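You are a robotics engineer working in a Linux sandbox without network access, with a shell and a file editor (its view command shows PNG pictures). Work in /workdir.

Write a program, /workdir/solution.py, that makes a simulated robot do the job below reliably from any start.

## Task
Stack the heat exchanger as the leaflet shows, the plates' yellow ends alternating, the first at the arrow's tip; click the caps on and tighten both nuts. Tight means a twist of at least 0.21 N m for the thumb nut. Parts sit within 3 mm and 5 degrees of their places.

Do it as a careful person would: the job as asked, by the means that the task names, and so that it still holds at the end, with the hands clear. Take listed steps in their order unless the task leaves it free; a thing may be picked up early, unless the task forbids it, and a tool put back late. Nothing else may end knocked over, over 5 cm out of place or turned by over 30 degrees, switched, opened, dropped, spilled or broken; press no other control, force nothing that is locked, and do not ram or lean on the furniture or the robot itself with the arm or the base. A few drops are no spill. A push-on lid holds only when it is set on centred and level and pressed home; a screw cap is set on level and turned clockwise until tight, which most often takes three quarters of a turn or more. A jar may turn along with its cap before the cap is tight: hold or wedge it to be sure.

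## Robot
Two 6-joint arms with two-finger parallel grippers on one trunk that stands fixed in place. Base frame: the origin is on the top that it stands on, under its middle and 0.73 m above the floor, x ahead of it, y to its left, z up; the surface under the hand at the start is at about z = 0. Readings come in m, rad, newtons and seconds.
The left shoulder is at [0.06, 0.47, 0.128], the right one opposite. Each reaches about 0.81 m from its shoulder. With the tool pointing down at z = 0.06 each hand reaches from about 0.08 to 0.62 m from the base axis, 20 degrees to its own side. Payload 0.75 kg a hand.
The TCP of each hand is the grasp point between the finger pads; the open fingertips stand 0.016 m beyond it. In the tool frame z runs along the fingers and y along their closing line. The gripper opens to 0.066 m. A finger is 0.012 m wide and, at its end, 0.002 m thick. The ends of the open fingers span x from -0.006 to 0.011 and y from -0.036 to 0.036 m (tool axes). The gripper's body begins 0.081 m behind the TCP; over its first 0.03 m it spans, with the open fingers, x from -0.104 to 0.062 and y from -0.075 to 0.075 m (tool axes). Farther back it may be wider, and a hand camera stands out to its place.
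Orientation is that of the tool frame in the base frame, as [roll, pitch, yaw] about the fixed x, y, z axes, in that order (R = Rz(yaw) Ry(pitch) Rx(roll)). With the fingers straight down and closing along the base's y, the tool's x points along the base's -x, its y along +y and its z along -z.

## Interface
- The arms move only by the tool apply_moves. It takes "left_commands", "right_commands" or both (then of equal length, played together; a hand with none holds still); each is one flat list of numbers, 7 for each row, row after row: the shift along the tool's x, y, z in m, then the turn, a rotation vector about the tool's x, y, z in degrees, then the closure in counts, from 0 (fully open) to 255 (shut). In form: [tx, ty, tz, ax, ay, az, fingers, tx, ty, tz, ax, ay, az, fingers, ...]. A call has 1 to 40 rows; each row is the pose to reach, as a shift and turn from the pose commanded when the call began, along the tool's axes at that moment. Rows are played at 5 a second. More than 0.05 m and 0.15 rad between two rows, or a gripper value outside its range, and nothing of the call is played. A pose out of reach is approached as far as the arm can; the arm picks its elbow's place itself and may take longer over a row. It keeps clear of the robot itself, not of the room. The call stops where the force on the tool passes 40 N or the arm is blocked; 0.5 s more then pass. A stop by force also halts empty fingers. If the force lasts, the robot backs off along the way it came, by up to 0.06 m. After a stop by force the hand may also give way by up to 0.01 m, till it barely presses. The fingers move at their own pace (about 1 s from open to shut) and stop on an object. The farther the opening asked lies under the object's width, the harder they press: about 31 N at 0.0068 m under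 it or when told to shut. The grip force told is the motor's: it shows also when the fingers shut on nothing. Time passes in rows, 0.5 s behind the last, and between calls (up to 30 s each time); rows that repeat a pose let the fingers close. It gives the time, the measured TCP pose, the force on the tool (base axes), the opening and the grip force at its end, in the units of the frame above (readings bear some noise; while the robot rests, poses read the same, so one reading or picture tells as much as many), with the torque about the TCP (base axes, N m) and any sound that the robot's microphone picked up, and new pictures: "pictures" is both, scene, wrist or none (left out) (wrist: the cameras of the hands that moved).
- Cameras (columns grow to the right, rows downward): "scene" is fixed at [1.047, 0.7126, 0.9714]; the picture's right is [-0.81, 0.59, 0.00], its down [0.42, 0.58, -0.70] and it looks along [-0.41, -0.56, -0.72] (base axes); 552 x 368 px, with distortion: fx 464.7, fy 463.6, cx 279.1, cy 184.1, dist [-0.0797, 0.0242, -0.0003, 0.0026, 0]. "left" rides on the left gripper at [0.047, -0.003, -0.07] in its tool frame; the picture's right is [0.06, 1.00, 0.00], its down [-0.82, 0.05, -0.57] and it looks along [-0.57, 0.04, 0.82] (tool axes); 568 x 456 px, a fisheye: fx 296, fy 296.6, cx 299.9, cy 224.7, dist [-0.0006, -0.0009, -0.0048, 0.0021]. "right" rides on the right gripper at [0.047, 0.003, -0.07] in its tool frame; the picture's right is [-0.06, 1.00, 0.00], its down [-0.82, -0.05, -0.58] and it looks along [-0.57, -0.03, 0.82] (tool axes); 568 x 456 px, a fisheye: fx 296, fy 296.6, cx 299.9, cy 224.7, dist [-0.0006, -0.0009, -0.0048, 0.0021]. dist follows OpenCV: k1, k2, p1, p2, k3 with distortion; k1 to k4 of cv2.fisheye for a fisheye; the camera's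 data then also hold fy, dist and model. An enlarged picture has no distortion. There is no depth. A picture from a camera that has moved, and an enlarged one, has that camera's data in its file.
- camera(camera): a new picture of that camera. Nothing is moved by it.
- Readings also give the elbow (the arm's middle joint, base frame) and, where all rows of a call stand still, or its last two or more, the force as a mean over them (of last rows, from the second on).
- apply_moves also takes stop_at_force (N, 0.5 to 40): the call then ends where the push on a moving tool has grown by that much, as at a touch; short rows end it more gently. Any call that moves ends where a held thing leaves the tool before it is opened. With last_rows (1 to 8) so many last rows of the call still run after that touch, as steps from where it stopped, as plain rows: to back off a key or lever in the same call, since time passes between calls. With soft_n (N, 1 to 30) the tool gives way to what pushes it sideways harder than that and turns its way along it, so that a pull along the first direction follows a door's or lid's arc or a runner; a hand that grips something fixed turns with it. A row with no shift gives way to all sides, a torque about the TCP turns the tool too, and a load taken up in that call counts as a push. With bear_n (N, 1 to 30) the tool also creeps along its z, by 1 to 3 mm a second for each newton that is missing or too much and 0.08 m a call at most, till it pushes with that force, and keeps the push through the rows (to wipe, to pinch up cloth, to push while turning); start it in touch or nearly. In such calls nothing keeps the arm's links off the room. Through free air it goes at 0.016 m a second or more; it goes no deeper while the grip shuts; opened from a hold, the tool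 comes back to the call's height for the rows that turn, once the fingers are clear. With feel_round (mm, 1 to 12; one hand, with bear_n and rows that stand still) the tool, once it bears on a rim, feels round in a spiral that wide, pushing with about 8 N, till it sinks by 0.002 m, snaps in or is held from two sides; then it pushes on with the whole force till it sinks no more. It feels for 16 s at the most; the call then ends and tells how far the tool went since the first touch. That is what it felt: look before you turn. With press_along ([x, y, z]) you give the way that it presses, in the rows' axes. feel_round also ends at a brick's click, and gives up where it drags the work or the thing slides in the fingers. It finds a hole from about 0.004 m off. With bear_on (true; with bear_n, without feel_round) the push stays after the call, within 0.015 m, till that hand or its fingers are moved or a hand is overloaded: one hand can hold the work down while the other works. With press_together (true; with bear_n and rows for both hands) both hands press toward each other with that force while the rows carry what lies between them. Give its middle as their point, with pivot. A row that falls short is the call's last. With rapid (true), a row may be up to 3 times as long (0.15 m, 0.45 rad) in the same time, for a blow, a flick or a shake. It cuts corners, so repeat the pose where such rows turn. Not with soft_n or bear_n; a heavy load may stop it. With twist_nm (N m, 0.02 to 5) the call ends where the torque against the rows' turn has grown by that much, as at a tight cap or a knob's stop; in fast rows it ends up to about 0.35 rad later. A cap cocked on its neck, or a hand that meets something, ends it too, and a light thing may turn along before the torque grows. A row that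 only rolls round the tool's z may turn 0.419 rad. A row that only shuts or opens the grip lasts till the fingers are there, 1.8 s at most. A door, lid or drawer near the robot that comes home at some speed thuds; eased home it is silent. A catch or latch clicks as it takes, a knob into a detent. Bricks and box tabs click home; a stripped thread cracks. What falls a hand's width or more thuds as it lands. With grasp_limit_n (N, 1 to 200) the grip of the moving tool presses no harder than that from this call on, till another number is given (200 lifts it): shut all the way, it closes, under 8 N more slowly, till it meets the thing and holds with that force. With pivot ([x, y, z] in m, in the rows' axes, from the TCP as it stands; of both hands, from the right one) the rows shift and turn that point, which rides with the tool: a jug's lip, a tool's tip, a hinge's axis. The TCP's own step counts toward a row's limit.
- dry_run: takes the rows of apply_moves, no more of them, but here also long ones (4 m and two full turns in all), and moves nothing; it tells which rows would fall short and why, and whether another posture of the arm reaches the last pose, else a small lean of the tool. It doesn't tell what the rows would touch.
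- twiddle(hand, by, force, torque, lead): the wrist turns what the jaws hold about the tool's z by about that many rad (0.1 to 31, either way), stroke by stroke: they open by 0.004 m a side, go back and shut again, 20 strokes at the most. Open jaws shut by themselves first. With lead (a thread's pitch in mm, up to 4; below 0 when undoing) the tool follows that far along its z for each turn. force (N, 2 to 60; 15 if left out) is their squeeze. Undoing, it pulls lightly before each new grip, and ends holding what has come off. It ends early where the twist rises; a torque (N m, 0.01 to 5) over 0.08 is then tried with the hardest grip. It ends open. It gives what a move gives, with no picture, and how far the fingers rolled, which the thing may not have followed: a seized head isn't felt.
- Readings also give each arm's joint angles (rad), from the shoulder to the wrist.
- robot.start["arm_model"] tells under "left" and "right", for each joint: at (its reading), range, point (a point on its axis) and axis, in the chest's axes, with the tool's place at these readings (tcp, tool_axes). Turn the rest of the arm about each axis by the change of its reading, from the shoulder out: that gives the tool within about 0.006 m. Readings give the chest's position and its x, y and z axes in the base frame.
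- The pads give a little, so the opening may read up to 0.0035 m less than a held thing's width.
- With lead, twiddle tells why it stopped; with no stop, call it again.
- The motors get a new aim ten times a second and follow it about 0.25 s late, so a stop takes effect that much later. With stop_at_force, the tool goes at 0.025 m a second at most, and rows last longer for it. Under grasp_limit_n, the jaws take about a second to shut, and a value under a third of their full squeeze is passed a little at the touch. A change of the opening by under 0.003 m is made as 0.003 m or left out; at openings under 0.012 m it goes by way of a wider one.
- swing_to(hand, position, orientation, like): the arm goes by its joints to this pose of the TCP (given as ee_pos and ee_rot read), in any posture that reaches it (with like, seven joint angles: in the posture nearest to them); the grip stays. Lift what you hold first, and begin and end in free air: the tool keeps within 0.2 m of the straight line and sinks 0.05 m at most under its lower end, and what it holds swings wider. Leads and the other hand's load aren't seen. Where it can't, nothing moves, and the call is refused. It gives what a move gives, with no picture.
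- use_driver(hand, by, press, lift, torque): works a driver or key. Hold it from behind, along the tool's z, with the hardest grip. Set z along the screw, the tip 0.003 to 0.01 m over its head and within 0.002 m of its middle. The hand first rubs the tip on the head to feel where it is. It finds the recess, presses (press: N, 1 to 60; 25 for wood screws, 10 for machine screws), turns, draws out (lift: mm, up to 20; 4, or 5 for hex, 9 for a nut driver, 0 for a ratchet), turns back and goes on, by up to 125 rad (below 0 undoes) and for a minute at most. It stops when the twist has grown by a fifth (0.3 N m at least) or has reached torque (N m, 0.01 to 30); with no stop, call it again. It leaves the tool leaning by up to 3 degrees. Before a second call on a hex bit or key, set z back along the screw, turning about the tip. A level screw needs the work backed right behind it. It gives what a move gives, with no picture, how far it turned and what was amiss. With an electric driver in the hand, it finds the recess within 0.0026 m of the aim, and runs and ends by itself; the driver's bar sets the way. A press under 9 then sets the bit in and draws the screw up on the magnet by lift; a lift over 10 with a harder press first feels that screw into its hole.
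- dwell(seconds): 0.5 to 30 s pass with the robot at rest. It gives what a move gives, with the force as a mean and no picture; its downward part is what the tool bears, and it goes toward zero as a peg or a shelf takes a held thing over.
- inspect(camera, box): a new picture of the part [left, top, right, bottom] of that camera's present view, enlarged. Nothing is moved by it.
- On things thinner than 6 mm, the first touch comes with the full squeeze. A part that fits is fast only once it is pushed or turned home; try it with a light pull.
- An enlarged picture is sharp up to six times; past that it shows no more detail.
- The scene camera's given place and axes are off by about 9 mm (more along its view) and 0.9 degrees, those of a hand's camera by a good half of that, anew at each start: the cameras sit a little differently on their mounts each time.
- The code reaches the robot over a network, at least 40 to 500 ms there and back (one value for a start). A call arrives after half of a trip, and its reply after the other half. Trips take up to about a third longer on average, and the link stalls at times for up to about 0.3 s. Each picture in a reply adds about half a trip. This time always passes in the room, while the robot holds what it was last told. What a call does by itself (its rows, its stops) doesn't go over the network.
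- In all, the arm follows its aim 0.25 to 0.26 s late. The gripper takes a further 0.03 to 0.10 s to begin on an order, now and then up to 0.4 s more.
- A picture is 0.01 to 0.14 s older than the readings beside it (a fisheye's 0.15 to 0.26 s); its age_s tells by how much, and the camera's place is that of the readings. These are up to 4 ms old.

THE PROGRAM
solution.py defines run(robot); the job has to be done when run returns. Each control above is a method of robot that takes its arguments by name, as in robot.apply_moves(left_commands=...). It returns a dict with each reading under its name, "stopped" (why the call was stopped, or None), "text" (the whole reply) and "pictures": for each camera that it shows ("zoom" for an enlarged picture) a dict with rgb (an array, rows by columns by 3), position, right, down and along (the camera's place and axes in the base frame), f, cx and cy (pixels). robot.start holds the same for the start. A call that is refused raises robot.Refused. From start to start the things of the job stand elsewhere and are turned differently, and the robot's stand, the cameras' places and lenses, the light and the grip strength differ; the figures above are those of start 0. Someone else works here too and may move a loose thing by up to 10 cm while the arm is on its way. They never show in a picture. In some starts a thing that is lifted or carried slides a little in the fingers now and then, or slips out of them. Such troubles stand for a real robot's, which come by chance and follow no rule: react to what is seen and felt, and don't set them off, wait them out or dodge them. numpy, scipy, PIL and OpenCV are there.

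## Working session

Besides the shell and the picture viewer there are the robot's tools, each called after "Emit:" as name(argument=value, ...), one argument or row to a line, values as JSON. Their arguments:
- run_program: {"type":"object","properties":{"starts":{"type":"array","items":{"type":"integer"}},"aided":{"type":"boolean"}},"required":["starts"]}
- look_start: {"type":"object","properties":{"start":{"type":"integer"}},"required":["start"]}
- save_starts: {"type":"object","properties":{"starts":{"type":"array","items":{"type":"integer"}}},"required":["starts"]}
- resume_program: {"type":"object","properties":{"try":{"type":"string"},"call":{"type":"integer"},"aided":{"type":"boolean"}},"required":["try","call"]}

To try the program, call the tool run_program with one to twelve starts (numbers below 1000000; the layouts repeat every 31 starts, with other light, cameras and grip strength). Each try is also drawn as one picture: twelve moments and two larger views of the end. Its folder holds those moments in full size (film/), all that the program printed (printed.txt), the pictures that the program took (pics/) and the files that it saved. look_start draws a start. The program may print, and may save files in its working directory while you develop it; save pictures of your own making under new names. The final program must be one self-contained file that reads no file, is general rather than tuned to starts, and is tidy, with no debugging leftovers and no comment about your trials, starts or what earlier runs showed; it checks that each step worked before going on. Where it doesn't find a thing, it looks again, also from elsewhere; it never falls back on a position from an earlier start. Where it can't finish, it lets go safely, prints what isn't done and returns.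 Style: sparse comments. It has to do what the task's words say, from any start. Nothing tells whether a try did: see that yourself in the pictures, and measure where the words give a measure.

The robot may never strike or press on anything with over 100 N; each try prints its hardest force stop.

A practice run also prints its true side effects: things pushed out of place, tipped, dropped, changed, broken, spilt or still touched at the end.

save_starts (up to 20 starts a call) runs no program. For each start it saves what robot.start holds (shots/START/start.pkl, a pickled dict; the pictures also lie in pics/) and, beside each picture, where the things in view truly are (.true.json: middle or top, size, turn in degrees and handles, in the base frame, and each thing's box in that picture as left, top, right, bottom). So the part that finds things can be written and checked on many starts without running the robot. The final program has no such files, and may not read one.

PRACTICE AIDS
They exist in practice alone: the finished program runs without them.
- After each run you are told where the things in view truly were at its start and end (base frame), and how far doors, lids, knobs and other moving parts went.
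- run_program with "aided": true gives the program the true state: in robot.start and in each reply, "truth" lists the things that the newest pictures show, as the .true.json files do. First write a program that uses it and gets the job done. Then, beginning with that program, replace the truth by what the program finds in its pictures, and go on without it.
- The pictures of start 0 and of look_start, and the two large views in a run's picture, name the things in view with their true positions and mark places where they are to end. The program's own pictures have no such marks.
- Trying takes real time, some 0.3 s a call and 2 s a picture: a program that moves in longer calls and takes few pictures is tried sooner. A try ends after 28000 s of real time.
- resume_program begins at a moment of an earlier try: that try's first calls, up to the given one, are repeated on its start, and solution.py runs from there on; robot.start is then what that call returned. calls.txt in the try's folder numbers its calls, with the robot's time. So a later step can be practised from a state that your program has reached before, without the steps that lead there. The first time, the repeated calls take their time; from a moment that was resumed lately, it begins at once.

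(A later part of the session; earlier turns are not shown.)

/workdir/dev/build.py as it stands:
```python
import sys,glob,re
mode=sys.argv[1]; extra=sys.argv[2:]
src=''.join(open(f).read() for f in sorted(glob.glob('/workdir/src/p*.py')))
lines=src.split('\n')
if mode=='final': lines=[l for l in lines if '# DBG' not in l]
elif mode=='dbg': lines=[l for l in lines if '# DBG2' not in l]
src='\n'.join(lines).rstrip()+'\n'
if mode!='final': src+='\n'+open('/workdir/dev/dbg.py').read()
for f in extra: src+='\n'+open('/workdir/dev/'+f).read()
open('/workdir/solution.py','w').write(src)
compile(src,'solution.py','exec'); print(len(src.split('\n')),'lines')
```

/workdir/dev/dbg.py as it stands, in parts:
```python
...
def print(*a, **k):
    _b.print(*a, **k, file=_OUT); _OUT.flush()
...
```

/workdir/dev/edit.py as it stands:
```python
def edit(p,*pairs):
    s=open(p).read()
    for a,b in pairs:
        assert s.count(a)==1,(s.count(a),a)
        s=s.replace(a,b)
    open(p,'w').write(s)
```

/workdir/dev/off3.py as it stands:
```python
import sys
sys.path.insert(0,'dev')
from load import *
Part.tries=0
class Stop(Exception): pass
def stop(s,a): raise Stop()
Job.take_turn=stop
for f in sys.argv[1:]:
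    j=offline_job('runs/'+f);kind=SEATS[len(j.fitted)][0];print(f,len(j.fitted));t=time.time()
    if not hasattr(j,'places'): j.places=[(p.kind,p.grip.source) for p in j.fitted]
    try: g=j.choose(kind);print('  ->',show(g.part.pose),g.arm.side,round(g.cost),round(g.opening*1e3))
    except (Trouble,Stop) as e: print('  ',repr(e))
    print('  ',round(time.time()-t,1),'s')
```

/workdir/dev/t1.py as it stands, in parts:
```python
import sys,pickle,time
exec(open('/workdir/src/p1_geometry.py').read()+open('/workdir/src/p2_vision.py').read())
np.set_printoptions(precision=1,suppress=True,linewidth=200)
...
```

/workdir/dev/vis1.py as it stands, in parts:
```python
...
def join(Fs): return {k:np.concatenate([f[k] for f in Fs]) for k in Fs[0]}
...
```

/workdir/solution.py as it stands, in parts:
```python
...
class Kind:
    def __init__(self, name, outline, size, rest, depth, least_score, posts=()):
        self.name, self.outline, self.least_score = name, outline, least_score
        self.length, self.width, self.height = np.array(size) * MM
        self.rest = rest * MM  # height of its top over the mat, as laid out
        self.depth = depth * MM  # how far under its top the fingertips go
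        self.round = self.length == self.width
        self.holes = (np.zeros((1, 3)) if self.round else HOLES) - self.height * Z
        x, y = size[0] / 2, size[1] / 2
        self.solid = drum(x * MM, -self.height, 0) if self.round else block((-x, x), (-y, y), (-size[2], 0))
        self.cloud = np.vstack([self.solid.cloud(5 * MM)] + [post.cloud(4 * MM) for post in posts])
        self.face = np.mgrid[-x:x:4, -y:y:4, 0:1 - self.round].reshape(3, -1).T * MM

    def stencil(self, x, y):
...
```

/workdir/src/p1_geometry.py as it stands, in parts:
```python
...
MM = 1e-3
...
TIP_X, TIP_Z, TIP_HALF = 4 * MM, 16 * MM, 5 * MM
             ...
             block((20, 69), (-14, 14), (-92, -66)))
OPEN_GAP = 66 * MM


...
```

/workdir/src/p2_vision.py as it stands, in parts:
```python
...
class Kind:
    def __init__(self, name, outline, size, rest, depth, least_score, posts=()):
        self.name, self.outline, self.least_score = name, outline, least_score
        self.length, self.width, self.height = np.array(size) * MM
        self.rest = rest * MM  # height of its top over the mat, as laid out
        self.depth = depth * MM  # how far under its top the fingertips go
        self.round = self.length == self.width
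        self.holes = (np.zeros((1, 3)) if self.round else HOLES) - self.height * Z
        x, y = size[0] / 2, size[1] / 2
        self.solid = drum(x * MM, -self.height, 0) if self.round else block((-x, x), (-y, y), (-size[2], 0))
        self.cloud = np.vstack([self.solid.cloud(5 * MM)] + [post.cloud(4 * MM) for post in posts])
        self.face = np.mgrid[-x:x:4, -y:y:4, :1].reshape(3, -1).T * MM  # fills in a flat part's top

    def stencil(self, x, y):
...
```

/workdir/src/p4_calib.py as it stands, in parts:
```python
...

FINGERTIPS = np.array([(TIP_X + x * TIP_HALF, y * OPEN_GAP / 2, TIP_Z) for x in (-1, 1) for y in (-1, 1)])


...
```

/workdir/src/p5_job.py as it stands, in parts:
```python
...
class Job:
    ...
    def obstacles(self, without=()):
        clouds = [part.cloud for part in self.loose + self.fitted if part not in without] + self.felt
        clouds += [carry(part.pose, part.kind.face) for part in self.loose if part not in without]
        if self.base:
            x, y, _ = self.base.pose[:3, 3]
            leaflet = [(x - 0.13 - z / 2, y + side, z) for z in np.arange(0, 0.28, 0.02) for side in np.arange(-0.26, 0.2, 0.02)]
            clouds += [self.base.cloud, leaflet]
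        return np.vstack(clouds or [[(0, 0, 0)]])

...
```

```bash
cd /workdir; grep -H "^TROUBLE" runs/0{28,29,3*,4*,5*}_*/out.txt 2>/dev/null | grep -E "step (9|1[0-7]) " | sed 's/out.txt:TROUBLE//; s/at \[.*\]//' | cut -c1-170; echo; grep -H "left the tool\|slipped out" runs/0{28,29,3*,4*,5*}_*/out.txt | grep TROUBLE | sed 's/out.txt:TROUBLE//; s/at \[.*\]//' | cut -c1-100; ls -d runs/0{28,29,3*,4*}_* | wc -l
```

```text
runs/028_start103/ call 359 t=683 pic 107 step 12 left : the left arm was stopped in row 3 (left hand): the force on the tool passed its limit at 42 N (the readings ar
runs/028_start103/ call 393 t=735 pic 114 step 12 left : the left arm was stopped in row 3 (left hand): the force on the tool passed its limit at 40 N (the readings ar
runs/028_start103/ call 429 t=788 pic 121 step 12 left : the left arm was stopped in row 3 (left hand): the force on the tool passed its limit at 41 N (the readings ar
runs/028_start103/ call 464 t=842 pic 128 step 12 left : the cap doesn't click
runs/028_start103/ call 502 t=898 pic 135 step 12 left : the cap doesn't click
runs/028_start103/ call 538 t=952 pic 142 step 12 left : the cap doesn't click
runs/028_start105/ call 411 t=787 pic 116 step 14 right : the sleeve is no longer where it was
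runs/028_start108/ call 495 t=974 pic 134 step 12 left : the left arm was stopped in row 3 (left hand): the force on the tool passed its limit at 40 N (the readings ar
runs/028_start108/ call 533 t=1038 pic 141 step 12 left : the left arm was stopped in row 3 (left hand): the force on the tool passed its limit at 40 N (the readings ar
runs/028_start108/ call 565 t=1093 pic 148 step 12 left : the cap doesn't click
runs/028_start108/ call 597 t=1148 pic 155 step 12 left : the cap doesn't click
runs/028_start108/ call 631 t=1206 pic 162 step 12 left : the cap doesn't click
runs/028_start108/ call 644 t=1232 pic 165 step 12 left : the cap is no longer where it was
runs/028_start109/ call 332 t=661 pic 102 step 11 left : the cap doesn't click
runs/031_start112/ call 372 t=690 pic 111 step 12 left : the cap is no longer where it was
runs/031_start113/ call 552 t=1011 pic 170 step 16 right : the nut doesn't go on
runs/031_start113/ call 592 t=1070 pic 180 step 16 right : the nut doesn't go on
runs/031_start116/ call 473 t=888 pic 138 step 17 right : the right arm was stopped in row 6 (right hand): the held thing left the tool; the commanded pose is now the m
runs/031_start119/ call 434 t=792 pic 127 step 15 right : the sleeve is no longer where it was
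runs/031_start119/ call 485 t=878 pic 142 step 16 right : the nut doesn't go on
runs/031_start122/ call 383 t=716 pic 113 step 13 left : the cap is no longer where it was
runs/032_start126/ call 284 t=601 pic 93 step 10 left : let fall
runs/032_start126/ call 326 t=675 pic 103 step 11 left : let fall
runs/032_start126/ call 372 t=762 pic 113 step 12 left : let fall
runs/032_start126/ call 398 t=813 pic 118 step 13 left : let fall
runs/032_start126/ call 448 t=892 pic 128 step 14 right : let fall
runs/032_start126/ call 489 t=960 pic 137 step 15 right : let fall
runs/032_start126/ call 543 t=1096 pic 161 step 15 left : a sleeve can't be found
runs/032_start126/ call 593 t=1210 pic 184 step 15 right : a sleeve can't be found
runs/032_start126/ call 643 t=1325 pic 207 step 15 left : a sleeve can't be found
runs/032_start126/ call 693 t=1441 pic 230 step 15 right : a sleeve can't be found
runs/032_start126/ call 706 t=1473 pic 235 step 15 right : the sleeve is no longer where it was
runs/032_start128/ call 303 t=668 pic 96 step 10 left : let fall
runs/032_start128/ call 345 t=750 pic 106 step 11 left : let fall
runs/032_start128/ call 391 t=847 pic 116 step 12 left : let fall
runs/032_start128/ call 422 t=899 pic 124 step 13 left : no cap can be brought to its seat
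runs/032_start128/ call 425 t=905 pic 125 step 13 left : no cap can be brought to its seat
runs/032_start128/ call 428 t=910 pic 126 step 13 left : no cap can be brought to its seat
runs/032_start128/ call 431 t=915 pic 127 step 13 left : no cap can be brought to its seat
runs/032_start128/ call 434 t=920 pic 128 step 13 left : no cap can be brought to its seat
runs/032_start128/ call 437 t=925 pic 129 step 13 left : no cap can be brought to its seat
runs/032_start129/ call 308 t=615 pic 94 step 10 left : let fall
runs/032_start129/ call 354 t=688 pic 104 step 11 left : let fall
runs/032_start129/ call 416 t=794 pic 116 step 12 left : let fall
runs/032_start129/ call 462 t=862 pic 126 step 13 left : let fall
runs/032_start129/ call 515 t=989 pic 150 step 13 right : a cap can't be found
runs/032_start129/ call 565 t=1105 pic 173 step 13 left : a cap can't be found
runs/032_start129/ call 615 t=1222 pic 196 step 13 right : a cap can't be found
runs/032_start129/ call 665 t=1338 pic 219 step 13 left : a cap can't be found
runs/032_start129/ call 715 t=1456 pic 242 step 13 right : a cap can't be found
runs/032_start130/ call 291 t=591 pic 92 step 10 left : let fall
runs/032_start130/ call 320 t=638 pic 97 step 11 left : let fall
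runs/032_start130/ call 364 t=716 pic 107 step 12 left : let fall
runs/032_start130/ call 406 t=779 pic 117 step 13 left : let fall
runs/032_start130/ call 458 t=858 pic 127 step 14 right : let fall
runs/032_start130/ call 514 t=943 pic 142 step 15 right : let fall
runs/032_start130/ call 553 t=1009 pic 151 step 16 right : let fall
runs/032_start130/ call 560 t=1023 pic 153 step 16 right : the nut is no longer where it was
runs/032_start130/ call 594 t=1082 pic 162 step 17 right : let fall
runs/032_start135/ call 303 t=656 pic 93 step 10 left : let fall
runs/032_start135/ call 347 t=743 pic 103 step 11 left : let fall
runs/032_start135/ call 404 t=850 pic 117 step 12 left : let fall
runs/032_start135/ call 457 t=987 pic 141 step 12 right : a cap can't be found
runs/032_start135/ call 486 t=1061 pic 153 step 12 left : the left hand didn't get to where it was sent
runs/032_start135/ call 537 t=1181 pic 176 step 12 right : a cap can't be found
runs/032_start135/ call 566 t=1254 pic 188 step 12 left : the left hand didn't get to where it was sent
runs/032_start135/ call 617 t=1373 pic 211 step 12 right : a cap can't be found
runs/041_start140/ call 394 t=778 pic 107 step 9 left : let fall
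runs/043_start146/ call 492 t=901 pic 144 step 17 right : the right arm was stopped in row 11 (right hand): the held thing left the tool; the commanded pose is now the 
runs/043_start146/ call 506 t=922 pic 147 step 17 right : the right arm was stopped in row 9 (right hand): the held thing left the tool; the commanded pose is now the m

runs/028_start101/ call 225 t=503 pic 75 step 7 right : the right arm was stopped in row 33 (right h
runs/028_start102/ call 258 t=526 pic 82 step 8 left : the left arm was stopped in row 9 (left hand)
runs/028_start104/ call 638 t=1177 pic 140 step 18 left : the left arm was stopped in row 6 (left ha
runs/028_start104/ call 651 t=1202 pic 141 step 18 left : the left arm was stopped in row 5 (left ha
runs/028_start104/ call 673 t=1242 pic 143 step 18 left : the left arm was stopped in row 6 (left ha
runs/028_start104/ call 685 t=1262 pic 144 step 18 left : the left arm was stopped in row 6 (left ha
runs/028_start106/ call 645 t=1358 pic 144 step 18 left : the left arm was stopped in row 7 (left ha
runs/028_start106/ call 657 t=1381 pic 145 step 18 left : the left arm was stopped in row 4 (left ha
runs/028_start106/ call 678 t=1422 pic 147 step 18 left : the left arm was stopped in row 6 (left ha
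runs/028_start106/ call 688 t=1442 pic 148 step 18 left : the left arm was stopped in row 6 (left ha
runs/028_start108/ call 132 t=324 pic 47 step 3 left : the left arm was stopped in row 10 (left hand
runs/028_start111/ call 198 t=402 pic 68 step 4 right : the right arm was stopped in row 4 (right ha
runs/031_start116/ call 473 t=888 pic 138 step 17 right : the right arm was stopped in row 6 (right 
runs/032_start132/ call 89 t=253 pic 32 step 0 left : the plate has slipped out
runs/035_start134/ call 131 t=325 pic 18 step 2 right : the right arm was stopped in row 7 (right ha
runs/035_start134/ call 170 t=398 pic 29 step 3 right : the right arm was stopped in row 4 (right ha
runs/035_start134/ call 191 t=450 pic 32 step 3 left : the left arm was stopped in row 23 (left hand
runs/037_start133/ call 239 t=552 pic 12 step 4 right : the right arm was stopped in row 6 (right ha
runs/037_start133/ call 307 t=689 pic 30 step 7 right : the right arm was stopped in row 4 (right ha
runs/039_start134/ call 315 t=683 pic 6 step 7 right : the right arm was stopped in row 5 (right han
runs/039_start134/ call 349 t=757 pic 14 step 7 right : the right arm was stopped in row 8 (right ha
runs/041_start137/ call 344 t=802 pic 96 step 7 left : the left arm was stopped in row 4 (left hand)
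runs/041_start139/ call 331 t=763 pic 100 step 8 right : the right arm was stopped in row 4 (right h
runs/043_start146/ call 492 t=901 pic 144 step 17 right : the right arm was stopped in row 11 (right
runs/043_start146/ call 506 t=922 pic 147 step 17 right : the right arm was stopped in row 9 (right 
runs/046_start142/ call 207 t=522 pic 20 step 2 right : the right arm was stopped in row 15 (right h
runs/052_start146/ call 90 t=239 pic 34 step 1 right : the right arm was stopped in row 6 (right han
74
```

```bash
cd /workdir; python3 - <<'EOF'
import sys; sys.path.insert(0,'dev')
from edit import edit
edit('src/p2_vision.py',("""        self.face = np.mgrid[-x:x:4, -y:y:4, 0:1 - self.round].reshape(3, -1).T * MM
""","""        self.face = np.mgrid[-x:x:4, -y:y:4, :1].reshape(3, -1).T * MM  # fills in a flat part's top
"""))
edit('src/p5_job.py',("for part in self.loose if part not in without]\n","for part in self.loose if part not in without and not part.kind.round]\n"))
F="FINGERTIPS = np.array([(TIP_X + x * TIP_HALF, y * OPEN_GAP / 2, TIP_Z) for x in (-1, 1) for y in (-1, 1)])\n"
edit('src/p4_calib.py',(F+"\n\n",""))
edit('src/p1_geometry.py',("OPEN_GAP = 66 * MM\n","OPEN_GAP = 66 * MM\n"+F))
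EOF
python3 dev/build.py final
python3 - <<'EOF'
import ast,re,collections
s=open('/workdir/solution.py').read(); t=ast.parse(s)
words=collections.Counter(re.findall(r'[A-Za-z_]\w*',s))
names={n.name for n in ast.walk(t) if isinstance(n,(ast.FunctionDef,ast.ClassDef))}|{n.id for n in ast.walk(t) if isinstance(n,ast.Name) and isinstance(n.ctx,ast.Store)}|{n.attr for n in ast.walk(t) if isinstance(n,ast.Attribute) and isinstance(n.ctx,ast.Store)}
print('once:',[n for n in names if words[n]<2])
for f in ast.walk(t):
    if isinstance(f,ast.FunctionDef):
        st={n.id for n in ast.walk(f) if isinstance(n,ast.Name) and isinstance(n.ctx,ast.Store)}
        ld={n.id for n in ast.walk(f) if isinstance(n,ast.Name) and isinstance(n.ctx,ast.Load)}
        if st-ld-{'_'}: print('unused in',f.name,st-ld)
print(max(map(len,s.split('\n'))), 'open(' in s, 'debug' in s, 'truth' in s)
print('\n'.join(l.strip()[l.strip().index('#'):] for l in s.split('\n') if '#' in l))
print([i for i,l in enumerate(s.split('\n')) if l.startswith('# ----')], re.findall(r'\n{4,}',s))
EOF
grep -n -B3 -A2 "^# ----" solution.py | cut -c1-100; python3 dev/off3.py 048_start143/state_464_cleared.pkl
```

```text
1540 lines
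once: []
136 False False False
# ---------------------------------------------------------------- geometry
# The hand in tool axes. A finger's y counts from the inner face of its tip.
# ---------------------------------------------------------------- the parts' shapes
# Colour weights that fall across an edge, from inside to outside. ANY takes every contrast.
# height of its top over the mat, as laid out
# how far under its top the fingertips go
# fills in a flat part's top
# ---------------------------------------------------------------- vision
# share of the visible outline that was matched
# share of the outline that was visible
# solids in the way, each with its pose
# ---------------------------------------------------------------- the arms
# Each joint's friction: where it rests relative to its command after rising or falling.
# Unknowns of an arm: joint offsets, give under gravity, camera shift and turn, and their likely sizes.
# from the surveyed base to where this arm sees it
# what held the tool back wasn't friction
# ---------------------------------------------------------------- calibration
# ---------------------------------------------------------------- the job
# Views over the left half of the work area: TCP, heading, lean and roll. The right hand mirrors them.
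# Ways to pick a part up: the fingers' play round it, their greatest depth, and the extra cost.
# where along its length a flat part is taken
# a nut's top over the base where its thread begins to bite
# a third of the knurl's pitch
# as the wrist reads it, with its own friction
# The leaflet's order: each part and its seat in the base's frame.
# clicked on or screwed tight
# the one whose turn it is
# kind and pose of each part as it was laid out
# points where the fingertips were held up
# of the part that was taken and isn't fitted yet
# its pose in the tool's frame, while it is in the fingers
# ---- knowing the table
# A plate's port can pass for a round part.
# ---- planning
# ---- handling
# ---- the nuts
# the pads roll aside on a nut that stands
# ---- after trouble
# ---- the whole
[19, 176, 374, 543, 802, 876] ['\n\n\n\n']
17-X, Y, Z = np.eye(3)
18-
19-
20:# ---------------------------------------------------------------- geometry
21-
22-def frame(rotation=np.eye(3), position=(0, 0, 0)):
--
174-    near = cKDTree(body[:, :2]).sparse_distance_matrix(cKDTree(obstacles[:, :2]), berth, output_
175-    return (body[near["i"], 2] - obstacles[near["j"], 2]).min(initial=1.0)
176-
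177:# ---------------------------------------------------------------- the parts' shapes
178-
179-PLATES = 9
--
372-NUT = Kind("nut", nut_outline, (29.5, 29.5, 14), 14, 12.5, 0.6)
373-
374-
375:# ---------------------------------------------------------------- vision
376-
377-class Sighting:
--
541-        return found
542-
543-
544:# ---------------------------------------------------------------- the arms
545-
546-UPPER_ARM, FOREARM, HAND_LENGTH = np.array([0.06, 0, 0.3]), 0.3, 0.1997
--
800-    return np.cumsum(pace) / pace.sum()
801-
802-
803:# ---------------------------------------------------------------- calibration
804-
805-def landmark_points(kind):
--
874-
875-
876-
877:# ---------------------------------------------------------------- the job
878-
879-# Views over the left half of the work area: TCP, heading, lean and roll. The right hand mirrors
048_start143/state_464_cleared.pkl 8
relay to [423.8 438.2 25.3 y-0.4 t0.6]
plate 8: left cost 35 [507.8 30.6 15.9 y86.7 t0.5] lean 24 open 66 t=984.3
   Stop()
   2.6 s
```

```bash
cd /workdir; sed -i "s|^src=''.join(open(f).read() for f in sorted(glob.glob('/workdir/src/p\*.py')))|src='\\\\n\\\\n\\\\n'.join(open(f).read().strip() for f in sorted(glob.glob('/workdir/src/p*.py')))|" dev/build.py; sed -n 3p dev/build.py; python3 dev/build.py final; grep -c "" solution.py; python3 -c "
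import re;s=open('solution.py').read();print(re.findall(r'\n{4,}',s),len(re.findall(r'\n\n\n# -----',s)))
import importlib.util as u;sp=u.spec_from_file_location('s','solution.py');m=u.module_from_spec(sp);sp.loader.exec_module(m);print(m.run)"; cp solution.py sol_053.py; rm -rf src_bak4; cp -r src src_bak4
```

```text
src='\n\n\n'.join(open(f).read().strip() for f in sorted(glob.glob('/workdir/src/p*.py')))
1540 lines
1539
[] 6
<function run at 0x7f2516cb32e0>
```

Emit:
run_program(
  starts=[156,157,158,159,160,161,162,163,164,165,166,167],
)

```text
start 156: the program ran to its end; ended at 1813 s after 917 calls; force stops 0; side effects: none; picture: runs/053_start156/film.png
truly, at the start (base frame, m): chevron plate middle [0.415, -0.13, 0.023], turned 180.0 degrees; chevron plate middle [0.415, -0.213, 0.023], turned 180.0 degrees; chevron plate middle [0.415, -0.296, 0.023], turned 0.0 degrees; chevron plate middle [0.415, -0.379, 0.023], turned 180.0 degrees; chevron plate middle [0.415, 0.19, 0.023], turned 0.0 degrees; chevron plate middle [0.415, 0.273, 0.023], turned 180.0 degrees; chevron plate middle [0.415, 0.356, 0.023], turned 0.0 degrees; chevron plate middle [0.415, 0.439, 0.023], turned 0.0 degrees; chevron plate middle [0.58, -0.07, 0.023], turned 90.0 degrees; cover plate middle [0.58, 0.13, 0.033], turned 90.0 degrees; spacer sleeve middle [0.555, -0.21, 0.025], turned 90.0 degrees; spacer sleeve middle [0.555, -0.265, 0.025], turned 90.0 degrees; thumb nut middle [0.555, -0.325, 0.019], turned 90.0 degrees; thumb nut middle [0.617, -0.325, 0.019], turned 90.0 degrees; port cap middle [0.55, 0.27, 0.021], turned 90.0 degrees; port cap middle [0.55, 0.325, 0.021], turned 90.0 degrees
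truly, at the end (base frame, m): chevron plate middle [0.416, 0.03, 0.032], turned -90.0 degrees; chevron plate middle [0.415, 0.029, 0.043], turned 90.0 degrees; chevron plate middle [0.416, 0.03, 0.047], turned -90.0 degrees; chevron plate middle [0.415, 0.03, 0.055], turned -90.0 degrees; chevron plate middle [0.416, 0.029, 0.028], turned 90.0 degrees; chevron plate middle [0.415, 0.03, 0.039], turned -90.0 degrees; chevron plate middle [0.415, 0.029, 0.051], turned 90.0 degrees; chevron plate middle [0.416, 0.03, 0.059], turned 90.0 degrees; chevron plate middle [0.416, 0.03, 0.035], turned 90.0 degrees; cover plate middle [0.415, 0.031, 0.073], turned 90.0 degrees; spacer sleeve middle [0.416, 0.1, 0.084], turned 24.0 degrees; spacer sleeve middle [0.415, -0.04, 0.084], turned 62.0 degrees; thumb nut middle [0.415, -0.04, 0.104], turned -105.0 degrees; thumb nut middle [0.415, 0.1, 0.104], turned -46.0 degrees; port cap middle [0.429, -0.006, 0.08], turned -88.0 degrees; port cap middle [0.429, 0.068, 0.08], turned 77.0 degrees

start 157: the program ran to its end; ended at 1590 s after 920 calls; force stops 0; side effects: none; picture: runs/053_start157/film.png
truly, at the start (base frame, m): chevron plate middle [0.415, -0.13, 0.023], turned 180.0 degrees; chevron plate middle [0.415, -0.213, 0.023], turned 180.0 degrees; chevron plate middle [0.415, -0.296, 0.023], turned 0.0 degrees; chevron plate middle [0.415, -0.379, 0.023], turned 180.0 degrees; chevron plate middle [0.415, 0.19, 0.023], turned 0.0 degrees; chevron plate middle [0.415, 0.273, 0.023], turned 180.0 degrees; chevron plate middle [0.415, 0.356, 0.023], turned 0.0 degrees; chevron plate middle [0.415, 0.439, 0.023], turned 0.0 degrees; chevron plate middle [0.58, -0.07, 0.023], turned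 90.0 degrees; cover plate middle [0.58, 0.13, 0.033], turned 90.0 degrees; spacer sleeve middle [0.555, -0.21, 0.025], turned 90.0 degrees; spacer sleeve middle [0.555, -0.265, 0.025], turned 90.0 degrees; thumb nut middle [0.555, -0.325, 0.019], turned 90.0 degrees; thumb nut middle [0.617, -0.325, 0.019], turned 90.0 degrees; port cap middle [0.55, 0.27, 0.021], turned 90.0 degrees; port cap middle [0.55, 0.325, 0.021], turned 90.0 degrees
truly, at the end (base frame, m): chevron plate middle [0.415, 0.031, 0.032], turned -90.0 degrees; chevron plate middle [0.414, 0.03, 0.039], turned -90.0 degrees; chevron plate middle [0.414, 0.031, 0.055], turned -90.0 degrees; chevron plate middle [0.415, 0.031, 0.051], turned 90.0 degrees; chevron plate middle [0.414, 0.031, 0.028], turned 90.0 degrees; chevron plate middle [0.415, 0.03, 0.047], turned -90.0 degrees; chevron plate middle [0.414, 0.03, 0.043], turned 90.0 degrees; chevron plate middle [0.415, 0.031, 0.059], turned 90.0 degrees; chevron plate middle [0.414, 0.03, 0.035], turned 90.0 degrees; cover plate middle [0.414, 0.03, 0.073], turned 90.0 degrees; spacer sleeve middle [0.415, -0.04, 0.084], turned 75.0 degrees; spacer sleeve middle [0.414, 0.1, 0.084], turned 166.0 degrees; thumb nut middle [0.414, -0.04, 0.104], turned -16.0 degrees; thumb nut middle [0.415, 0.1, 0.104], turned 125.0 degrees; port cap middle [0.428, -0.007, 0.08], turned 121.0 degrees; port cap middle [0.4, -0.007, 0.08], turned -94.0 degrees

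start 158: the program ran to its end; ended at 1842 s after 873 calls; force stops 0; side effects: none; picture: runs/053_start158/film.png
truly, at the start (base frame, m): chevron plate middle [0.415, -0.13, 0.023], turned 180.0 degrees; chevron plate middle [0.415, -0.213, 0.023], turned 180.0 degrees; chevron plate middle [0.415, -0.296, 0.023], turned 0.0 degrees; chevron plate middle [0.415, -0.379, 0.023], turned 180.0 degrees; chevron plate middle [0.415, 0.19, 0.023], turned 0.0 degrees; chevron plate middle [0.415, 0.273, 0.023], turned 180.0 degrees; chevron plate middle [0.415, 0.356, 0.023], turned 0.0 degrees; chevron plate middle [0.415, 0.439, 0.023], turned 0.0 degrees; chevron plate middle [0.58, -0.07, 0.023], turned 90.0 degrees; cover plate middle [0.58, 0.13, 0.033], turned 90.0 degrees; spacer sleeve middle [0.555, -0.21, 0.025], turned 90.0 degrees; spacer sleeve middle [0.555, -0.265, 0.025], turned 90.0 degrees; thumb nut middle [0.555, -0.325, 0.019], turned 90.0 degrees; thumb nut middle [0.617, -0.325, 0.019], turned 90.0 degrees; port cap middle [0.55, 0.27, 0.021], turned 90.0 degrees; port cap middle [0.55, 0.325, 0.021], turned 90.0 degrees
truly, at the end (base frame, m): chevron plate middle [0.414, 0.031, 0.032], turned -90.0 degrees; chevron plate middle [0.416, 0.031, 0.039], turned -90.0 degrees; chevron plate middle [0.415, 0.03, 0.055], turned -90.0 degrees; chevron plate middle [0.414, 0.031, 0.051], turned 90.0 degrees; chevron plate middle [0.416, 0.031, 0.028], turned 90.0 degrees; chevron plate middle [0.416, 0.031, 0.047], turned -90.0 degrees; chevron plate middle [0.414, 0.031, 0.043], turned 90.0 degrees; chevron plate middle [0.415, 0.031, 0.059], turned 90.0 degrees; chevron plate middle [0.415, 0.031, 0.035], turned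 90.0 degrees; cover plate middle [0.415, 0.03, 0.073], turned 90.0 degrees; spacer sleeve middle [0.416, 0.101, 0.084], turned 173.0 degrees; spacer sleeve middle [0.415, -0.039, 0.084], turned 67.0 degrees; thumb nut middle [0.415, -0.04, 0.104], turned 0.0 degrees; thumb nut middle [0.415, 0.1, 0.104], turned -82.0 degrees; port cap middle [0.428, -0.007, 0.08], turned 103.0 degrees; port cap middle [0.429, 0.067, 0.08], turned 74.0 degrees

start 159: the program ran to its end; ended at 1487 s after 915 calls; force stops 0; side effects: none; picture: runs/053_start159/film.png
truly, at the start (base frame, m): chevron plate middle [0.415, -0.13, 0.023], turned 180.0 degrees; chevron plate middle [0.415, -0.213, 0.023], turned 180.0 degrees; chevron plate middle [0.415, -0.296, 0.023], turned 0.0 degrees; chevron plate middle [0.415, -0.379, 0.023], turned 180.0 degrees; chevron plate middle [0.415, 0.19, 0.023], turned 0.0 degrees; chevron plate middle [0.415, 0.273, 0.023], turned 180.0 degrees; chevron plate middle [0.415, 0.356, 0.023], turned 0.0 degrees; chevron plate middle [0.415, 0.439, 0.023], turned 0.0 degrees; chevron plate middle [0.58, -0.07, 0.023], turned 90.0 degrees; cover plate middle [0.58, 0.13, 0.033], turned 90.0 degrees; spacer sleeve middle [0.555, -0.21, 0.025], turned 90.0 degrees; spacer sleeve middle [0.555, -0.265, 0.025], turned 90.0 degrees; thumb nut middle [0.555, -0.325, 0.019], turned 90.0 degrees; thumb nut middle [0.617, -0.325, 0.019], turned 90.0 degrees; port cap middle [0.55, 0.27, 0.021], turned 90.0 degrees; port cap middle [0.55, 0.325, 0.021], turned 90.0 degrees
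truly, at the end (base frame, m): chevron plate middle [0.415, 0.031, 0.032], turned -90.0 degrees; chevron plate middle [0.415, 0.031, 0.043], turned 90.0 degrees; chevron plate middle [0.414, 0.031, 0.047], turned -90.0 degrees; chevron plate middle [0.415, 0.03, 0.055], turned -90.0 degrees; chevron plate middle [0.414, 0.031, 0.028], turned 90.0 degrees; chevron plate middle [0.415, 0.031, 0.039], turned -90.0 degrees; chevron plate middle [0.414, 0.031, 0.051], turned 90.0 degrees; chevron plate middle [0.415, 0.031, 0.059], turned 90.0 degrees; chevron plate middle [0.415, 0.03, 0.035], turned 90.0 degrees; cover plate middle [0.415, 0.031, 0.073], turned 90.0 degrees; spacer sleeve middle [0.415, 0.1, 0.084], turned 73.0 degrees; spacer sleeve middle [0.415, -0.039, 0.084], turned -104.0 degrees; thumb nut middle [0.414, -0.04, 0.104], turned -36.0 degrees; thumb nut middle [0.414, 0.1, 0.104], turned 165.0 degrees; port cap middle [0.429, -0.006, 0.08], turned 120.0 degrees; port cap middle [0.401, -0.006, 0.08], turned -93.0 degrees

start 160: the program ran to its end; ended at 1413 s after 849 calls; force stops 0; side effects: none; picture: runs/053_start160/film.png
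truly, at the start (base frame, m): chevron plate middle [0.415, -0.13, 0.023], turned 180.0 degrees; chevron plate middle [0.415, -0.213, 0.023], turned 180.0 degrees; chevron plate middle [0.415, -0.296, 0.023], turned 0.0 degrees; chevron plate middle [0.415, -0.379, 0.023], turned 180.0 degrees; chevron plate middle [0.415, 0.19, 0.023], turned 0.0 degrees; chevron plate middle [0.415, 0.273, 0.023], turned 180.0 degrees; chevron plate middle [0.415, 0.356, 0.023], turned 0.0 degrees; chevron plate middle [0.415, 0.439, 0.023], turned 0.0 degrees; chevron plate middle [0.58, -0.07, 0.023], turned 90.0 degrees; cover plate middle [0.58, 0.13, 0.033], turned 90.0 degrees; spacer sleeve middle [0.555, -0.21, 0.025], turned 90.0 degrees; spacer sleeve middle [0.555, -0.265, 0.025], turned 90.0 degrees; thumb nut middle [0.555, -0.325, 0.019], turned 90.0 degrees; thumb nut middle [0.617, -0.325, 0.019], turned 90.0 degrees; port cap middle [0.55, 0.27, 0.021], turned 90.0 degrees; port cap middle [0.55, 0.325, 0.021], turned 90.0 degrees
truly, at the end (base frame, m): chevron plate middle [0.414, 0.03, 0.032], turned -90.0 degrees; chevron plate middle [0.415, 0.031, 0.043], turned 90.0 degrees; chevron plate middle [0.415, 0.03, 0.047], turned -90.0 degrees; chevron plate middle [0.414, 0.031, 0.055], turned -90.0 degrees; chevron plate middle [0.415, 0.03, 0.028], turned 90.0 degrees; chevron plate middle [0.415, 0.03, 0.039], turned -90.0 degrees; chevron plate middle [0.414, 0.031, 0.051], turned 90.0 degrees; chevron plate middle [0.415, 0.031, 0.059], turned 90.0 degrees; chevron plate middle [0.415, 0.031, 0.036], turned 90.0 degrees; cover plate middle [0.414, 0.031, 0.073], turned 90.0 degrees; spacer sleeve middle [0.415, 0.101, 0.084], turned 30.0 degrees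; spacer sleeve middle [0.414, -0.04, 0.084], turned 80.0 degrees; thumb nut middle [0.414, -0.04, 0.104], turned -162.0 degrees; thumb nut middle [0.415, 0.1, 0.104], turned 169.0 degrees; port cap middle [0.428, -0.006, 0.08], turned -101.0 degrees; port cap middle [0.4, -0.006, 0.08], turned -92.0 degrees

start 161: the program ran to its end; ended at 1560 s after 856 calls; force stops 0; side effects: none; picture: runs/053_start161/film.png
truly, at the start (base frame, m): chevron plate middle [0.415, -0.13, 0.023], turned 180.0 degrees; chevron plate middle [0.415, -0.213, 0.023], turned 180.0 degrees; chevron plate middle [0.415, -0.296, 0.023], turned 0.0 degrees; chevron plate middle [0.415, -0.379, 0.023], turned 180.0 degrees; chevron plate middle [0.415, 0.19, 0.023], turned 0.0 degrees; chevron plate middle [0.415, 0.273, 0.023], turned 180.0 degrees; chevron plate middle [0.415, 0.356, 0.023], turned 0.0 degrees; chevron plate middle [0.415, 0.439, 0.023], turned 0.0 degrees; chevron plate middle [0.58, -0.07, 0.023], turned 90.0 degrees; cover plate middle [0.58, 0.13, 0.033], turned 90.0 degrees; spacer sleeve middle [0.555, -0.21, 0.025], turned 90.0 degrees; spacer sleeve middle [0.555, -0.265, 0.025], turned 90.0 degrees; thumb nut middle [0.555, -0.325, 0.019], turned 90.0 degrees; thumb nut middle [0.617, -0.325, 0.019], turned 90.0 degrees; port cap middle [0.55, 0.27, 0.021], turned 90.0 degrees; port cap middle [0.55, 0.325, 0.021], turned 90.0 degrees
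truly, at the end (base frame, m): chevron plate middle [0.415, 0.03, 0.032], turned -90.0 degrees; chevron plate middle [0.415, 0.03, 0.039], turned -90.0 degrees; chevron plate middle [0.415, 0.031, 0.055], turned -90.0 degrees; chevron plate middle [0.414, 0.031, 0.051], turned 90.0 degrees; chevron plate middle [0.414, 0.031, 0.028], turned 90.0 degrees; chevron plate middle [0.414, 0.03, 0.047], turned -90.0 degrees; chevron plate middle [0.415, 0.03, 0.043], turned 90.0 degrees; chevron plate middle [0.415, 0.031, 0.059], turned 90.0 degrees; chevron plate middle [0.414, 0.031, 0.035], turned 90.0 degrees; cover plate middle [0.414, 0.03, 0.073], turned 90.0 degrees; spacer sleeve middle [0.414, 0.1, 0.084], turned -166.0 degrees; spacer sleeve middle [0.414, -0.039, 0.084], turned -75.0 degrees; thumb nut middle [0.414, -0.04, 0.104], turned 71.0 degrees; thumb nut middle [0.414, 0.1, 0.104], turned 0.0 degrees; port cap middle [0.428, -0.007, 0.08], turned 135.0 degrees; port cap middle [0.428, 0.067, 0.08], turned 75.0 degrees

start 162: the program ran to its end; ended at 1482 s after 884 calls; force stops 0; side effects: none; picture: runs/053_start162/film.png
truly, at the start (base frame, m): chevron plate middle [0.415, -0.13, 0.023], turned 180.0 degrees; chevron plate middle [0.415, -0.213, 0.023], turned 180.0 degrees; chevron plate middle [0.415, -0.296, 0.023], turned 0.0 degrees; chevron plate middle [0.415, -0.379, 0.023], turned 180.0 degrees; chevron plate middle [0.415, 0.19, 0.023], turned 0.0 degrees; chevron plate middle [0.415, 0.273, 0.023], turned 180.0 degrees; chevron plate middle [0.415, 0.356, 0.023], turned 0.0 degrees; chevron plate middle [0.415, 0.439, 0.023], turned 0.0 degrees; chevron plate middle [0.58, -0.07, 0.023], turned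 90.0 degrees; cover plate middle [0.58, 0.13, 0.033], turned 90.0 degrees; spacer sleeve middle [0.555, -0.21, 0.025], turned 90.0 degrees; spacer sleeve middle [0.555, -0.265, 0.025], turned 90.0 degrees; thumb nut middle [0.555, -0.325, 0.019], turned 90.0 degrees; thumb nut middle [0.617, -0.325, 0.019], turned 90.0 degrees; port cap middle [0.55, 0.27, 0.021], turned 90.0 degrees; port cap middle [0.55, 0.325, 0.021], turned 90.0 degrees
truly, at the end (base frame, m): chevron plate middle [0.415, 0.031, 0.032], turned -90.0 degrees; chevron plate middle [0.415, 0.03, 0.043], turned 90.0 degrees; chevron plate middle [0.415, 0.03, 0.047], turned -90.0 degrees; chevron plate middle [0.415, 0.031, 0.059], turned 90.0 degrees; chevron plate middle [0.415, 0.03, 0.028], turned 90.0 degrees; chevron plate middle [0.415, 0.031, 0.039], turned -90.0 degrees; chevron plate middle [0.416, 0.03, 0.051], turned 90.0 degrees; chevron plate middle [0.415, 0.03, 0.055], turned -90.0 degrees; chevron plate middle [0.415, 0.03, 0.035], turned 89.0 degrees; cover plate middle [0.415, 0.031, 0.073], turned 90.0 degrees; spacer sleeve middle [0.415, 0.1, 0.084], turned 30.0 degrees; spacer sleeve middle [0.415, -0.04, 0.084], turned -103.0 degrees; thumb nut middle [0.415, -0.04, 0.104], turned -20.0 degrees; thumb nut middle [0.415, 0.1, 0.104], turned 167.0 degrees; port cap middle [0.429, -0.006, 0.08], turned 162.0 degrees; port cap middle [0.401, -0.006, 0.08], turned -90.0 degrees

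start 163: the program ran to its end; ended at 1424 s after 790 calls; force stops 0; side effects: none; picture: runs/053_start163/film.png
truly, at the start (base frame, m): chevron plate middle [0.415, -0.13, 0.023], turned 180.0 degrees; chevron plate middle [0.415, -0.213, 0.023], turned 180.0 degrees; chevron plate middle [0.415, -0.296, 0.023], turned 0.0 degrees; chevron plate middle [0.415, -0.379, 0.023], turned 180.0 degrees; chevron plate middle [0.415, 0.19, 0.023], turned 0.0 degrees; chevron plate middle [0.415, 0.273, 0.023], turned 180.0 degrees; chevron plate middle [0.415, 0.356, 0.023], turned 0.0 degrees; chevron plate middle [0.415, 0.439, 0.023], turned 0.0 degrees; chevron plate middle [0.58, -0.07, 0.023], turned 90.0 degrees; cover plate middle [0.58, 0.13, 0.033], turned 90.0 degrees; spacer sleeve middle [0.555, -0.21, 0.025], turned 90.0 degrees; spacer sleeve middle [0.555, -0.265, 0.025], turned 90.0 degrees; thumb nut middle [0.555, -0.325, 0.019], turned 90.0 degrees; thumb nut middle [0.617, -0.325, 0.019], turned 90.0 degrees; port cap middle [0.55, 0.27, 0.021], turned 90.0 degrees; port cap middle [0.55, 0.325, 0.021], turned 90.0 degrees
truly, at the end (base frame, m): chevron plate middle [0.414, 0.03, 0.032], turned -90.0 degrees; chevron plate middle [0.415, 0.03, 0.043], turned 90.0 degrees; chevron plate middle [0.414, 0.031, 0.047], turned -90.0 degrees; chevron plate middle [0.415, 0.031, 0.055], turned -90.0 degrees; chevron plate middle [0.415, 0.031, 0.028], turned 90.0 degrees; chevron plate middle [0.415, 0.031, 0.039], turned -90.0 degrees; chevron plate middle [0.415, 0.03, 0.051], turned 90.0 degrees; chevron plate middle [0.415, 0.031, 0.059], turned 90.0 degrees; chevron plate middle [0.414, 0.031, 0.035], turned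 90.0 degrees; cover plate middle [0.415, 0.031, 0.073], turned 90.0 degrees; spacer sleeve middle [0.415, 0.1, 0.084], turned 51.0 degrees; spacer sleeve middle [0.414, -0.04, 0.084], turned 25.0 degrees; thumb nut middle [0.414, -0.04, 0.104], turned -122.0 degrees; thumb nut middle [0.415, 0.1, 0.104], turned 167.0 degrees; port cap middle [0.429, -0.006, 0.08], turned 121.0 degrees; port cap middle [0.401, -0.006, 0.08], turned -88.0 degrees

start 164: the program ran to its end; ended at 1518 s after 882 calls; force stops 0; side effects: none; picture: runs/053_start164/film.png
truly, at the start (base frame, m): chevron plate middle [0.415, -0.13, 0.023], turned 180.0 degrees; chevron plate middle [0.415, -0.213, 0.023], turned 180.0 degrees; chevron plate middle [0.415, -0.296, 0.023], turned 0.0 degrees; chevron plate middle [0.415, -0.379, 0.023], turned 180.0 degrees; chevron plate middle [0.415, 0.19, 0.023], turned 0.0 degrees; chevron plate middle [0.415, 0.273, 0.023], turned 180.0 degrees; chevron plate middle [0.415, 0.356, 0.023], turned 0.0 degrees; chevron plate middle [0.415, 0.439, 0.023], turned 0.0 degrees; chevron plate middle [0.58, -0.07, 0.023], turned 90.0 degrees; cover plate middle [0.58, 0.13, 0.033], turned 90.0 degrees; spacer sleeve middle [0.555, -0.21, 0.025], turned 90.0 degrees; spacer sleeve middle [0.555, -0.265, 0.025], turned 90.0 degrees; thumb nut middle [0.555, -0.325, 0.019], turned 90.0 degrees; thumb nut middle [0.617, -0.325, 0.019], turned 90.0 degrees; port cap middle [0.55, 0.27, 0.021], turned 90.0 degrees; port cap middle [0.55, 0.325, 0.021], turned 90.0 degrees
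truly, at the end (base frame, m): chevron plate middle [0.415, 0.031, 0.032], turned -90.0 degrees; chevron plate middle [0.414, 0.03, 0.039], turned -90.0 degrees; chevron plate middle [0.414, 0.03, 0.055], turned -90.0 degrees; chevron plate middle [0.414, 0.03, 0.051], turned 90.0 degrees; chevron plate middle [0.415, 0.031, 0.028], turned 90.0 degrees; chevron plate middle [0.414, 0.03, 0.047], turned -90.0 degrees; chevron plate middle [0.415, 0.03, 0.043], turned 90.0 degrees; chevron plate middle [0.415, 0.03, 0.059], turned 90.0 degrees; chevron plate middle [0.415, 0.03, 0.035], turned 90.0 degrees; cover plate middle [0.414, 0.031, 0.073], turned 90.0 degrees; spacer sleeve middle [0.414, 0.1, 0.084], turned 30.0 degrees; spacer sleeve middle [0.414, -0.039, 0.084], turned -165.0 degrees; thumb nut middle [0.414, -0.04, 0.104], turned -105.0 degrees; thumb nut middle [0.415, 0.1, 0.104], turned -110.0 degrees; port cap middle [0.428, -0.006, 0.08], turned 119.0 degrees; port cap middle [0.4, -0.006, 0.08], turned -90.0 degrees

start 165: the program ran to its end; ended at 1502 s after 828 calls; force stops 0; side effects: none; picture: runs/053_start165/film.png
truly, at the start (base frame, m): chevron plate middle [0.415, -0.13, 0.023], turned 180.0 degrees; chevron plate middle [0.415, -0.213, 0.023], turned 180.0 degrees; chevron plate middle [0.415, -0.296, 0.023], turned 0.0 degrees; chevron plate middle [0.415, -0.379, 0.023], turned 180.0 degrees; chevron plate middle [0.415, 0.19, 0.023], turned 0.0 degrees; chevron plate middle [0.415, 0.273, 0.023], turned 180.0 degrees; chevron plate middle [0.415, 0.356, 0.023], turned 0.0 degrees; chevron plate middle [0.415, 0.439, 0.023], turned 0.0 degrees; chevron plate middle [0.58, -0.07, 0.023], turned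 90.0 degrees; cover plate middle [0.58, 0.13, 0.033], turned 90.0 degrees; spacer sleeve middle [0.555, -0.21, 0.025], turned 90.0 degrees; spacer sleeve middle [0.555, -0.265, 0.025], turned 90.0 degrees; thumb nut middle [0.555, -0.325, 0.019], turned 90.0 degrees; thumb nut middle [0.617, -0.325, 0.019], turned 90.0 degrees; port cap middle [0.55, 0.27, 0.021], turned 90.0 degrees; port cap middle [0.55, 0.325, 0.021], turned 90.0 degrees
truly, at the end (base frame, m): chevron plate middle [0.414, 0.031, 0.032], turned -90.0 degrees; chevron plate middle [0.415, 0.031, 0.043], turned 90.0 degrees; chevron plate middle [0.414, 0.03, 0.047], turned -90.0 degrees; chevron plate middle [0.415, 0.03, 0.055], turned -90.0 degrees; chevron plate middle [0.415, 0.031, 0.028], turned 90.0 degrees; chevron plate middle [0.414, 0.03, 0.039], turned -90.0 degrees; chevron plate middle [0.415, 0.031, 0.051], turned 90.0 degrees; chevron plate middle [0.415, 0.03, 0.059], turned 90.0 degrees; chevron plate middle [0.415, 0.031, 0.035], turned 90.0 degrees; cover plate middle [0.414, 0.031, 0.073], turned 90.0 degrees; spacer sleeve middle [0.415, 0.101, 0.084], turned -166.0 degrees; spacer sleeve middle [0.415, -0.04, 0.084], turned 0.0 degrees; thumb nut middle [0.414, -0.039, 0.104], turned -120.0 degrees; thumb nut middle [0.415, 0.101, 0.104], turned -28.0 degrees; port cap middle [0.428, -0.006, 0.08], turned -105.0 degrees; port cap middle [0.429, 0.068, 0.08], turned 74.0 degrees

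start 166: the program ran to its end; ended at 1540 s after 846 calls; force stops 0; side effects: none; picture: runs/053_start166/film.png
truly, at the start (base frame, m): chevron plate middle [0.415, -0.13, 0.023], turned 180.0 degrees; chevron plate middle [0.415, -0.213, 0.023], turned 180.0 degrees; chevron plate middle [0.415, -0.296, 0.023], turned 0.0 degrees; chevron plate middle [0.415, -0.379, 0.023], turned 180.0 degrees; chevron plate middle [0.415, 0.19, 0.023], turned 0.0 degrees; chevron plate middle [0.415, 0.273, 0.023], turned 180.0 degrees; chevron plate middle [0.415, 0.356, 0.023], turned 0.0 degrees; chevron plate middle [0.415, 0.439, 0.023], turned 0.0 degrees; chevron plate middle [0.58, -0.07, 0.023], turned 90.0 degrees; cover plate middle [0.58, 0.13, 0.033], turned 90.0 degrees; spacer sleeve middle [0.555, -0.21, 0.025], turned 90.0 degrees; spacer sleeve middle [0.555, -0.265, 0.025], turned 90.0 degrees; thumb nut middle [0.555, -0.325, 0.019], turned 90.0 degrees; thumb nut middle [0.617, -0.325, 0.019], turned 90.0 degrees; port cap middle [0.55, 0.27, 0.021], turned 90.0 degrees; port cap middle [0.55, 0.325, 0.021], turned 90.0 degrees
truly, at the end (base frame, m): chevron plate middle [0.415, 0.03, 0.032], turned -90.0 degrees; chevron plate middle [0.414, 0.03, 0.043], turned 90.0 degrees; chevron plate middle [0.414, 0.03, 0.047], turned -90.0 degrees; chevron plate middle [0.415, 0.03, 0.055], turned -90.0 degrees; chevron plate middle [0.415, 0.031, 0.028], turned 90.0 degrees; chevron plate middle [0.414, 0.031, 0.039], turned -90.0 degrees; chevron plate middle [0.416, 0.031, 0.051], turned 90.0 degrees; chevron plate middle [0.415, 0.031, 0.059], turned 90.0 degrees; chevron plate middle [0.416, 0.031, 0.036], turned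 90.0 degrees; cover plate middle [0.416, 0.03, 0.073], turned 90.0 degrees; spacer sleeve middle [0.415, 0.101, 0.084], turned -156.0 degrees; spacer sleeve middle [0.414, -0.04, 0.084], turned -17.0 degrees; thumb nut middle [0.415, -0.04, 0.104], turned 21.0 degrees; thumb nut middle [0.415, 0.1, 0.104], turned 28.0 degrees; port cap middle [0.43, 0.067, 0.08], turned 88.0 degrees; port cap middle [0.402, 0.067, 0.08], turned 134.0 degrees

start 167: the program ran to its end; ended at 1764 s after 847 calls; force stops 0; side effects: none; picture: runs/053_start167/film.png
truly, at the start (base frame, m): chevron plate middle [0.415, -0.13, 0.023], turned 180.0 degrees; chevron plate middle [0.415, -0.213, 0.023], turned 180.0 degrees; chevron plate middle [0.415, -0.296, 0.023], turned 0.0 degrees; chevron plate middle [0.415, -0.379, 0.023], turned 180.0 degrees; chevron plate middle [0.415, 0.19, 0.023], turned 0.0 degrees; chevron plate middle [0.415, 0.273, 0.023], turned 180.0 degrees; chevron plate middle [0.415, 0.356, 0.023], turned 0.0 degrees; chevron plate middle [0.415, 0.439, 0.023], turned 0.0 degrees; chevron plate middle [0.58, -0.07, 0.023], turned 90.0 degrees; cover plate middle [0.58, 0.13, 0.033], turned 90.0 degrees; spacer sleeve middle [0.555, -0.21, 0.025], turned 90.0 degrees; spacer sleeve middle [0.555, -0.265, 0.025], turned 90.0 degrees; thumb nut middle [0.555, -0.325, 0.019], turned 90.0 degrees; thumb nut middle [0.617, -0.325, 0.019], turned 90.0 degrees; port cap middle [0.55, 0.27, 0.021], turned 90.0 degrees; port cap middle [0.55, 0.325, 0.021], turned 90.0 degrees
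truly, at the end (base frame, m): chevron plate middle [0.415, 0.031, 0.032], turned -91.0 degrees; chevron plate middle [0.416, 0.029, 0.039], turned -90.0 degrees; chevron plate middle [0.415, 0.03, 0.055], turned -90.0 degrees; chevron plate middle [0.415, 0.03, 0.051], turned 90.0 degrees; chevron plate middle [0.414, 0.03, 0.028], turned 90.0 degrees; chevron plate middle [0.415, 0.03, 0.047], turned -90.0 degrees; chevron plate middle [0.416, 0.029, 0.043], turned 90.0 degrees; chevron plate middle [0.416, 0.03, 0.059], turned 90.0 degrees; chevron plate middle [0.414, 0.029, 0.035], turned 90.0 degrees; cover plate middle [0.415, 0.03, 0.073], turned 90.0 degrees; spacer sleeve middle [0.415, 0.1, 0.084], turned 32.0 degrees; spacer sleeve middle [0.415, -0.039, 0.084], turned -82.0 degrees; thumb nut middle [0.415, -0.04, 0.104], turned -47.0 degrees; thumb nut middle [0.415, 0.1, 0.104], turned -180.0 degrees; port cap middle [0.429, -0.007, 0.08], turned 137.0 degrees; port cap middle [0.429, 0.067, 0.08], turned 73.0 degrees
```

```bash
cd /workdir; cmp solution.py runs/053_start156/solution.py && echo same; for d in runs/053_*; do echo "$d printed=$(wc -c < $d/printed.txt) $(cat $d/printed.txt | head -c 200) calls=$(wc -l < $d/calls.txt)"; done; sed -n '60,66p' runs/053_start156/calls.txt | cut -c1-250; ls runs/053_start156 runs/053_start156/film; ls runs/053_start156/pics | wc -l; cut -d' ' -f2- runs/053_start156/calls.txt | tr -d '0-9.' | cut -c1-80 | sort | uniq -c | sort -rn | head
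```

```text
same
runs/053_start156 printed=0  calls=917
runs/053_start157 printed=0  calls=920
runs/053_start158 printed=0  calls=873
runs/053_start159 printed=0  calls=915
runs/053_start160 printed=0  calls=849
runs/053_start161 printed=0  calls=856
runs/053_start162 printed=0  calls=884
runs/053_start163 printed=0  calls=790
runs/053_start164 printed=0  calls=882
runs/053_start165 printed=0  calls=828
runs/053_start166 printed=0  calls=846
runs/053_start167 printed=0  calls=847
60 203.7 s camera
61 206.3 s apply_moves
62 208.2 s apply_moves
63 209.9 s apply_moves
64 216.8 s apply_moves
65 217.3 s camera
66 219.0 s apply_moves
runs/053_start156:
calls.txt
film
film.png
pics
printed.txt
solution.py

runs/053_start156/film:
00_0s.png
01_45s.png
02_106s.png
03_203s.png
04_303s.png
05_423s.png
06_662s.png
07_921s.png
08_1133s.png
09_1325s.png
10_1628s.png
11_1813s.png
312
    762  s apply_moves
    111  s camera
     42  s inspect
      2  s swing_to
```

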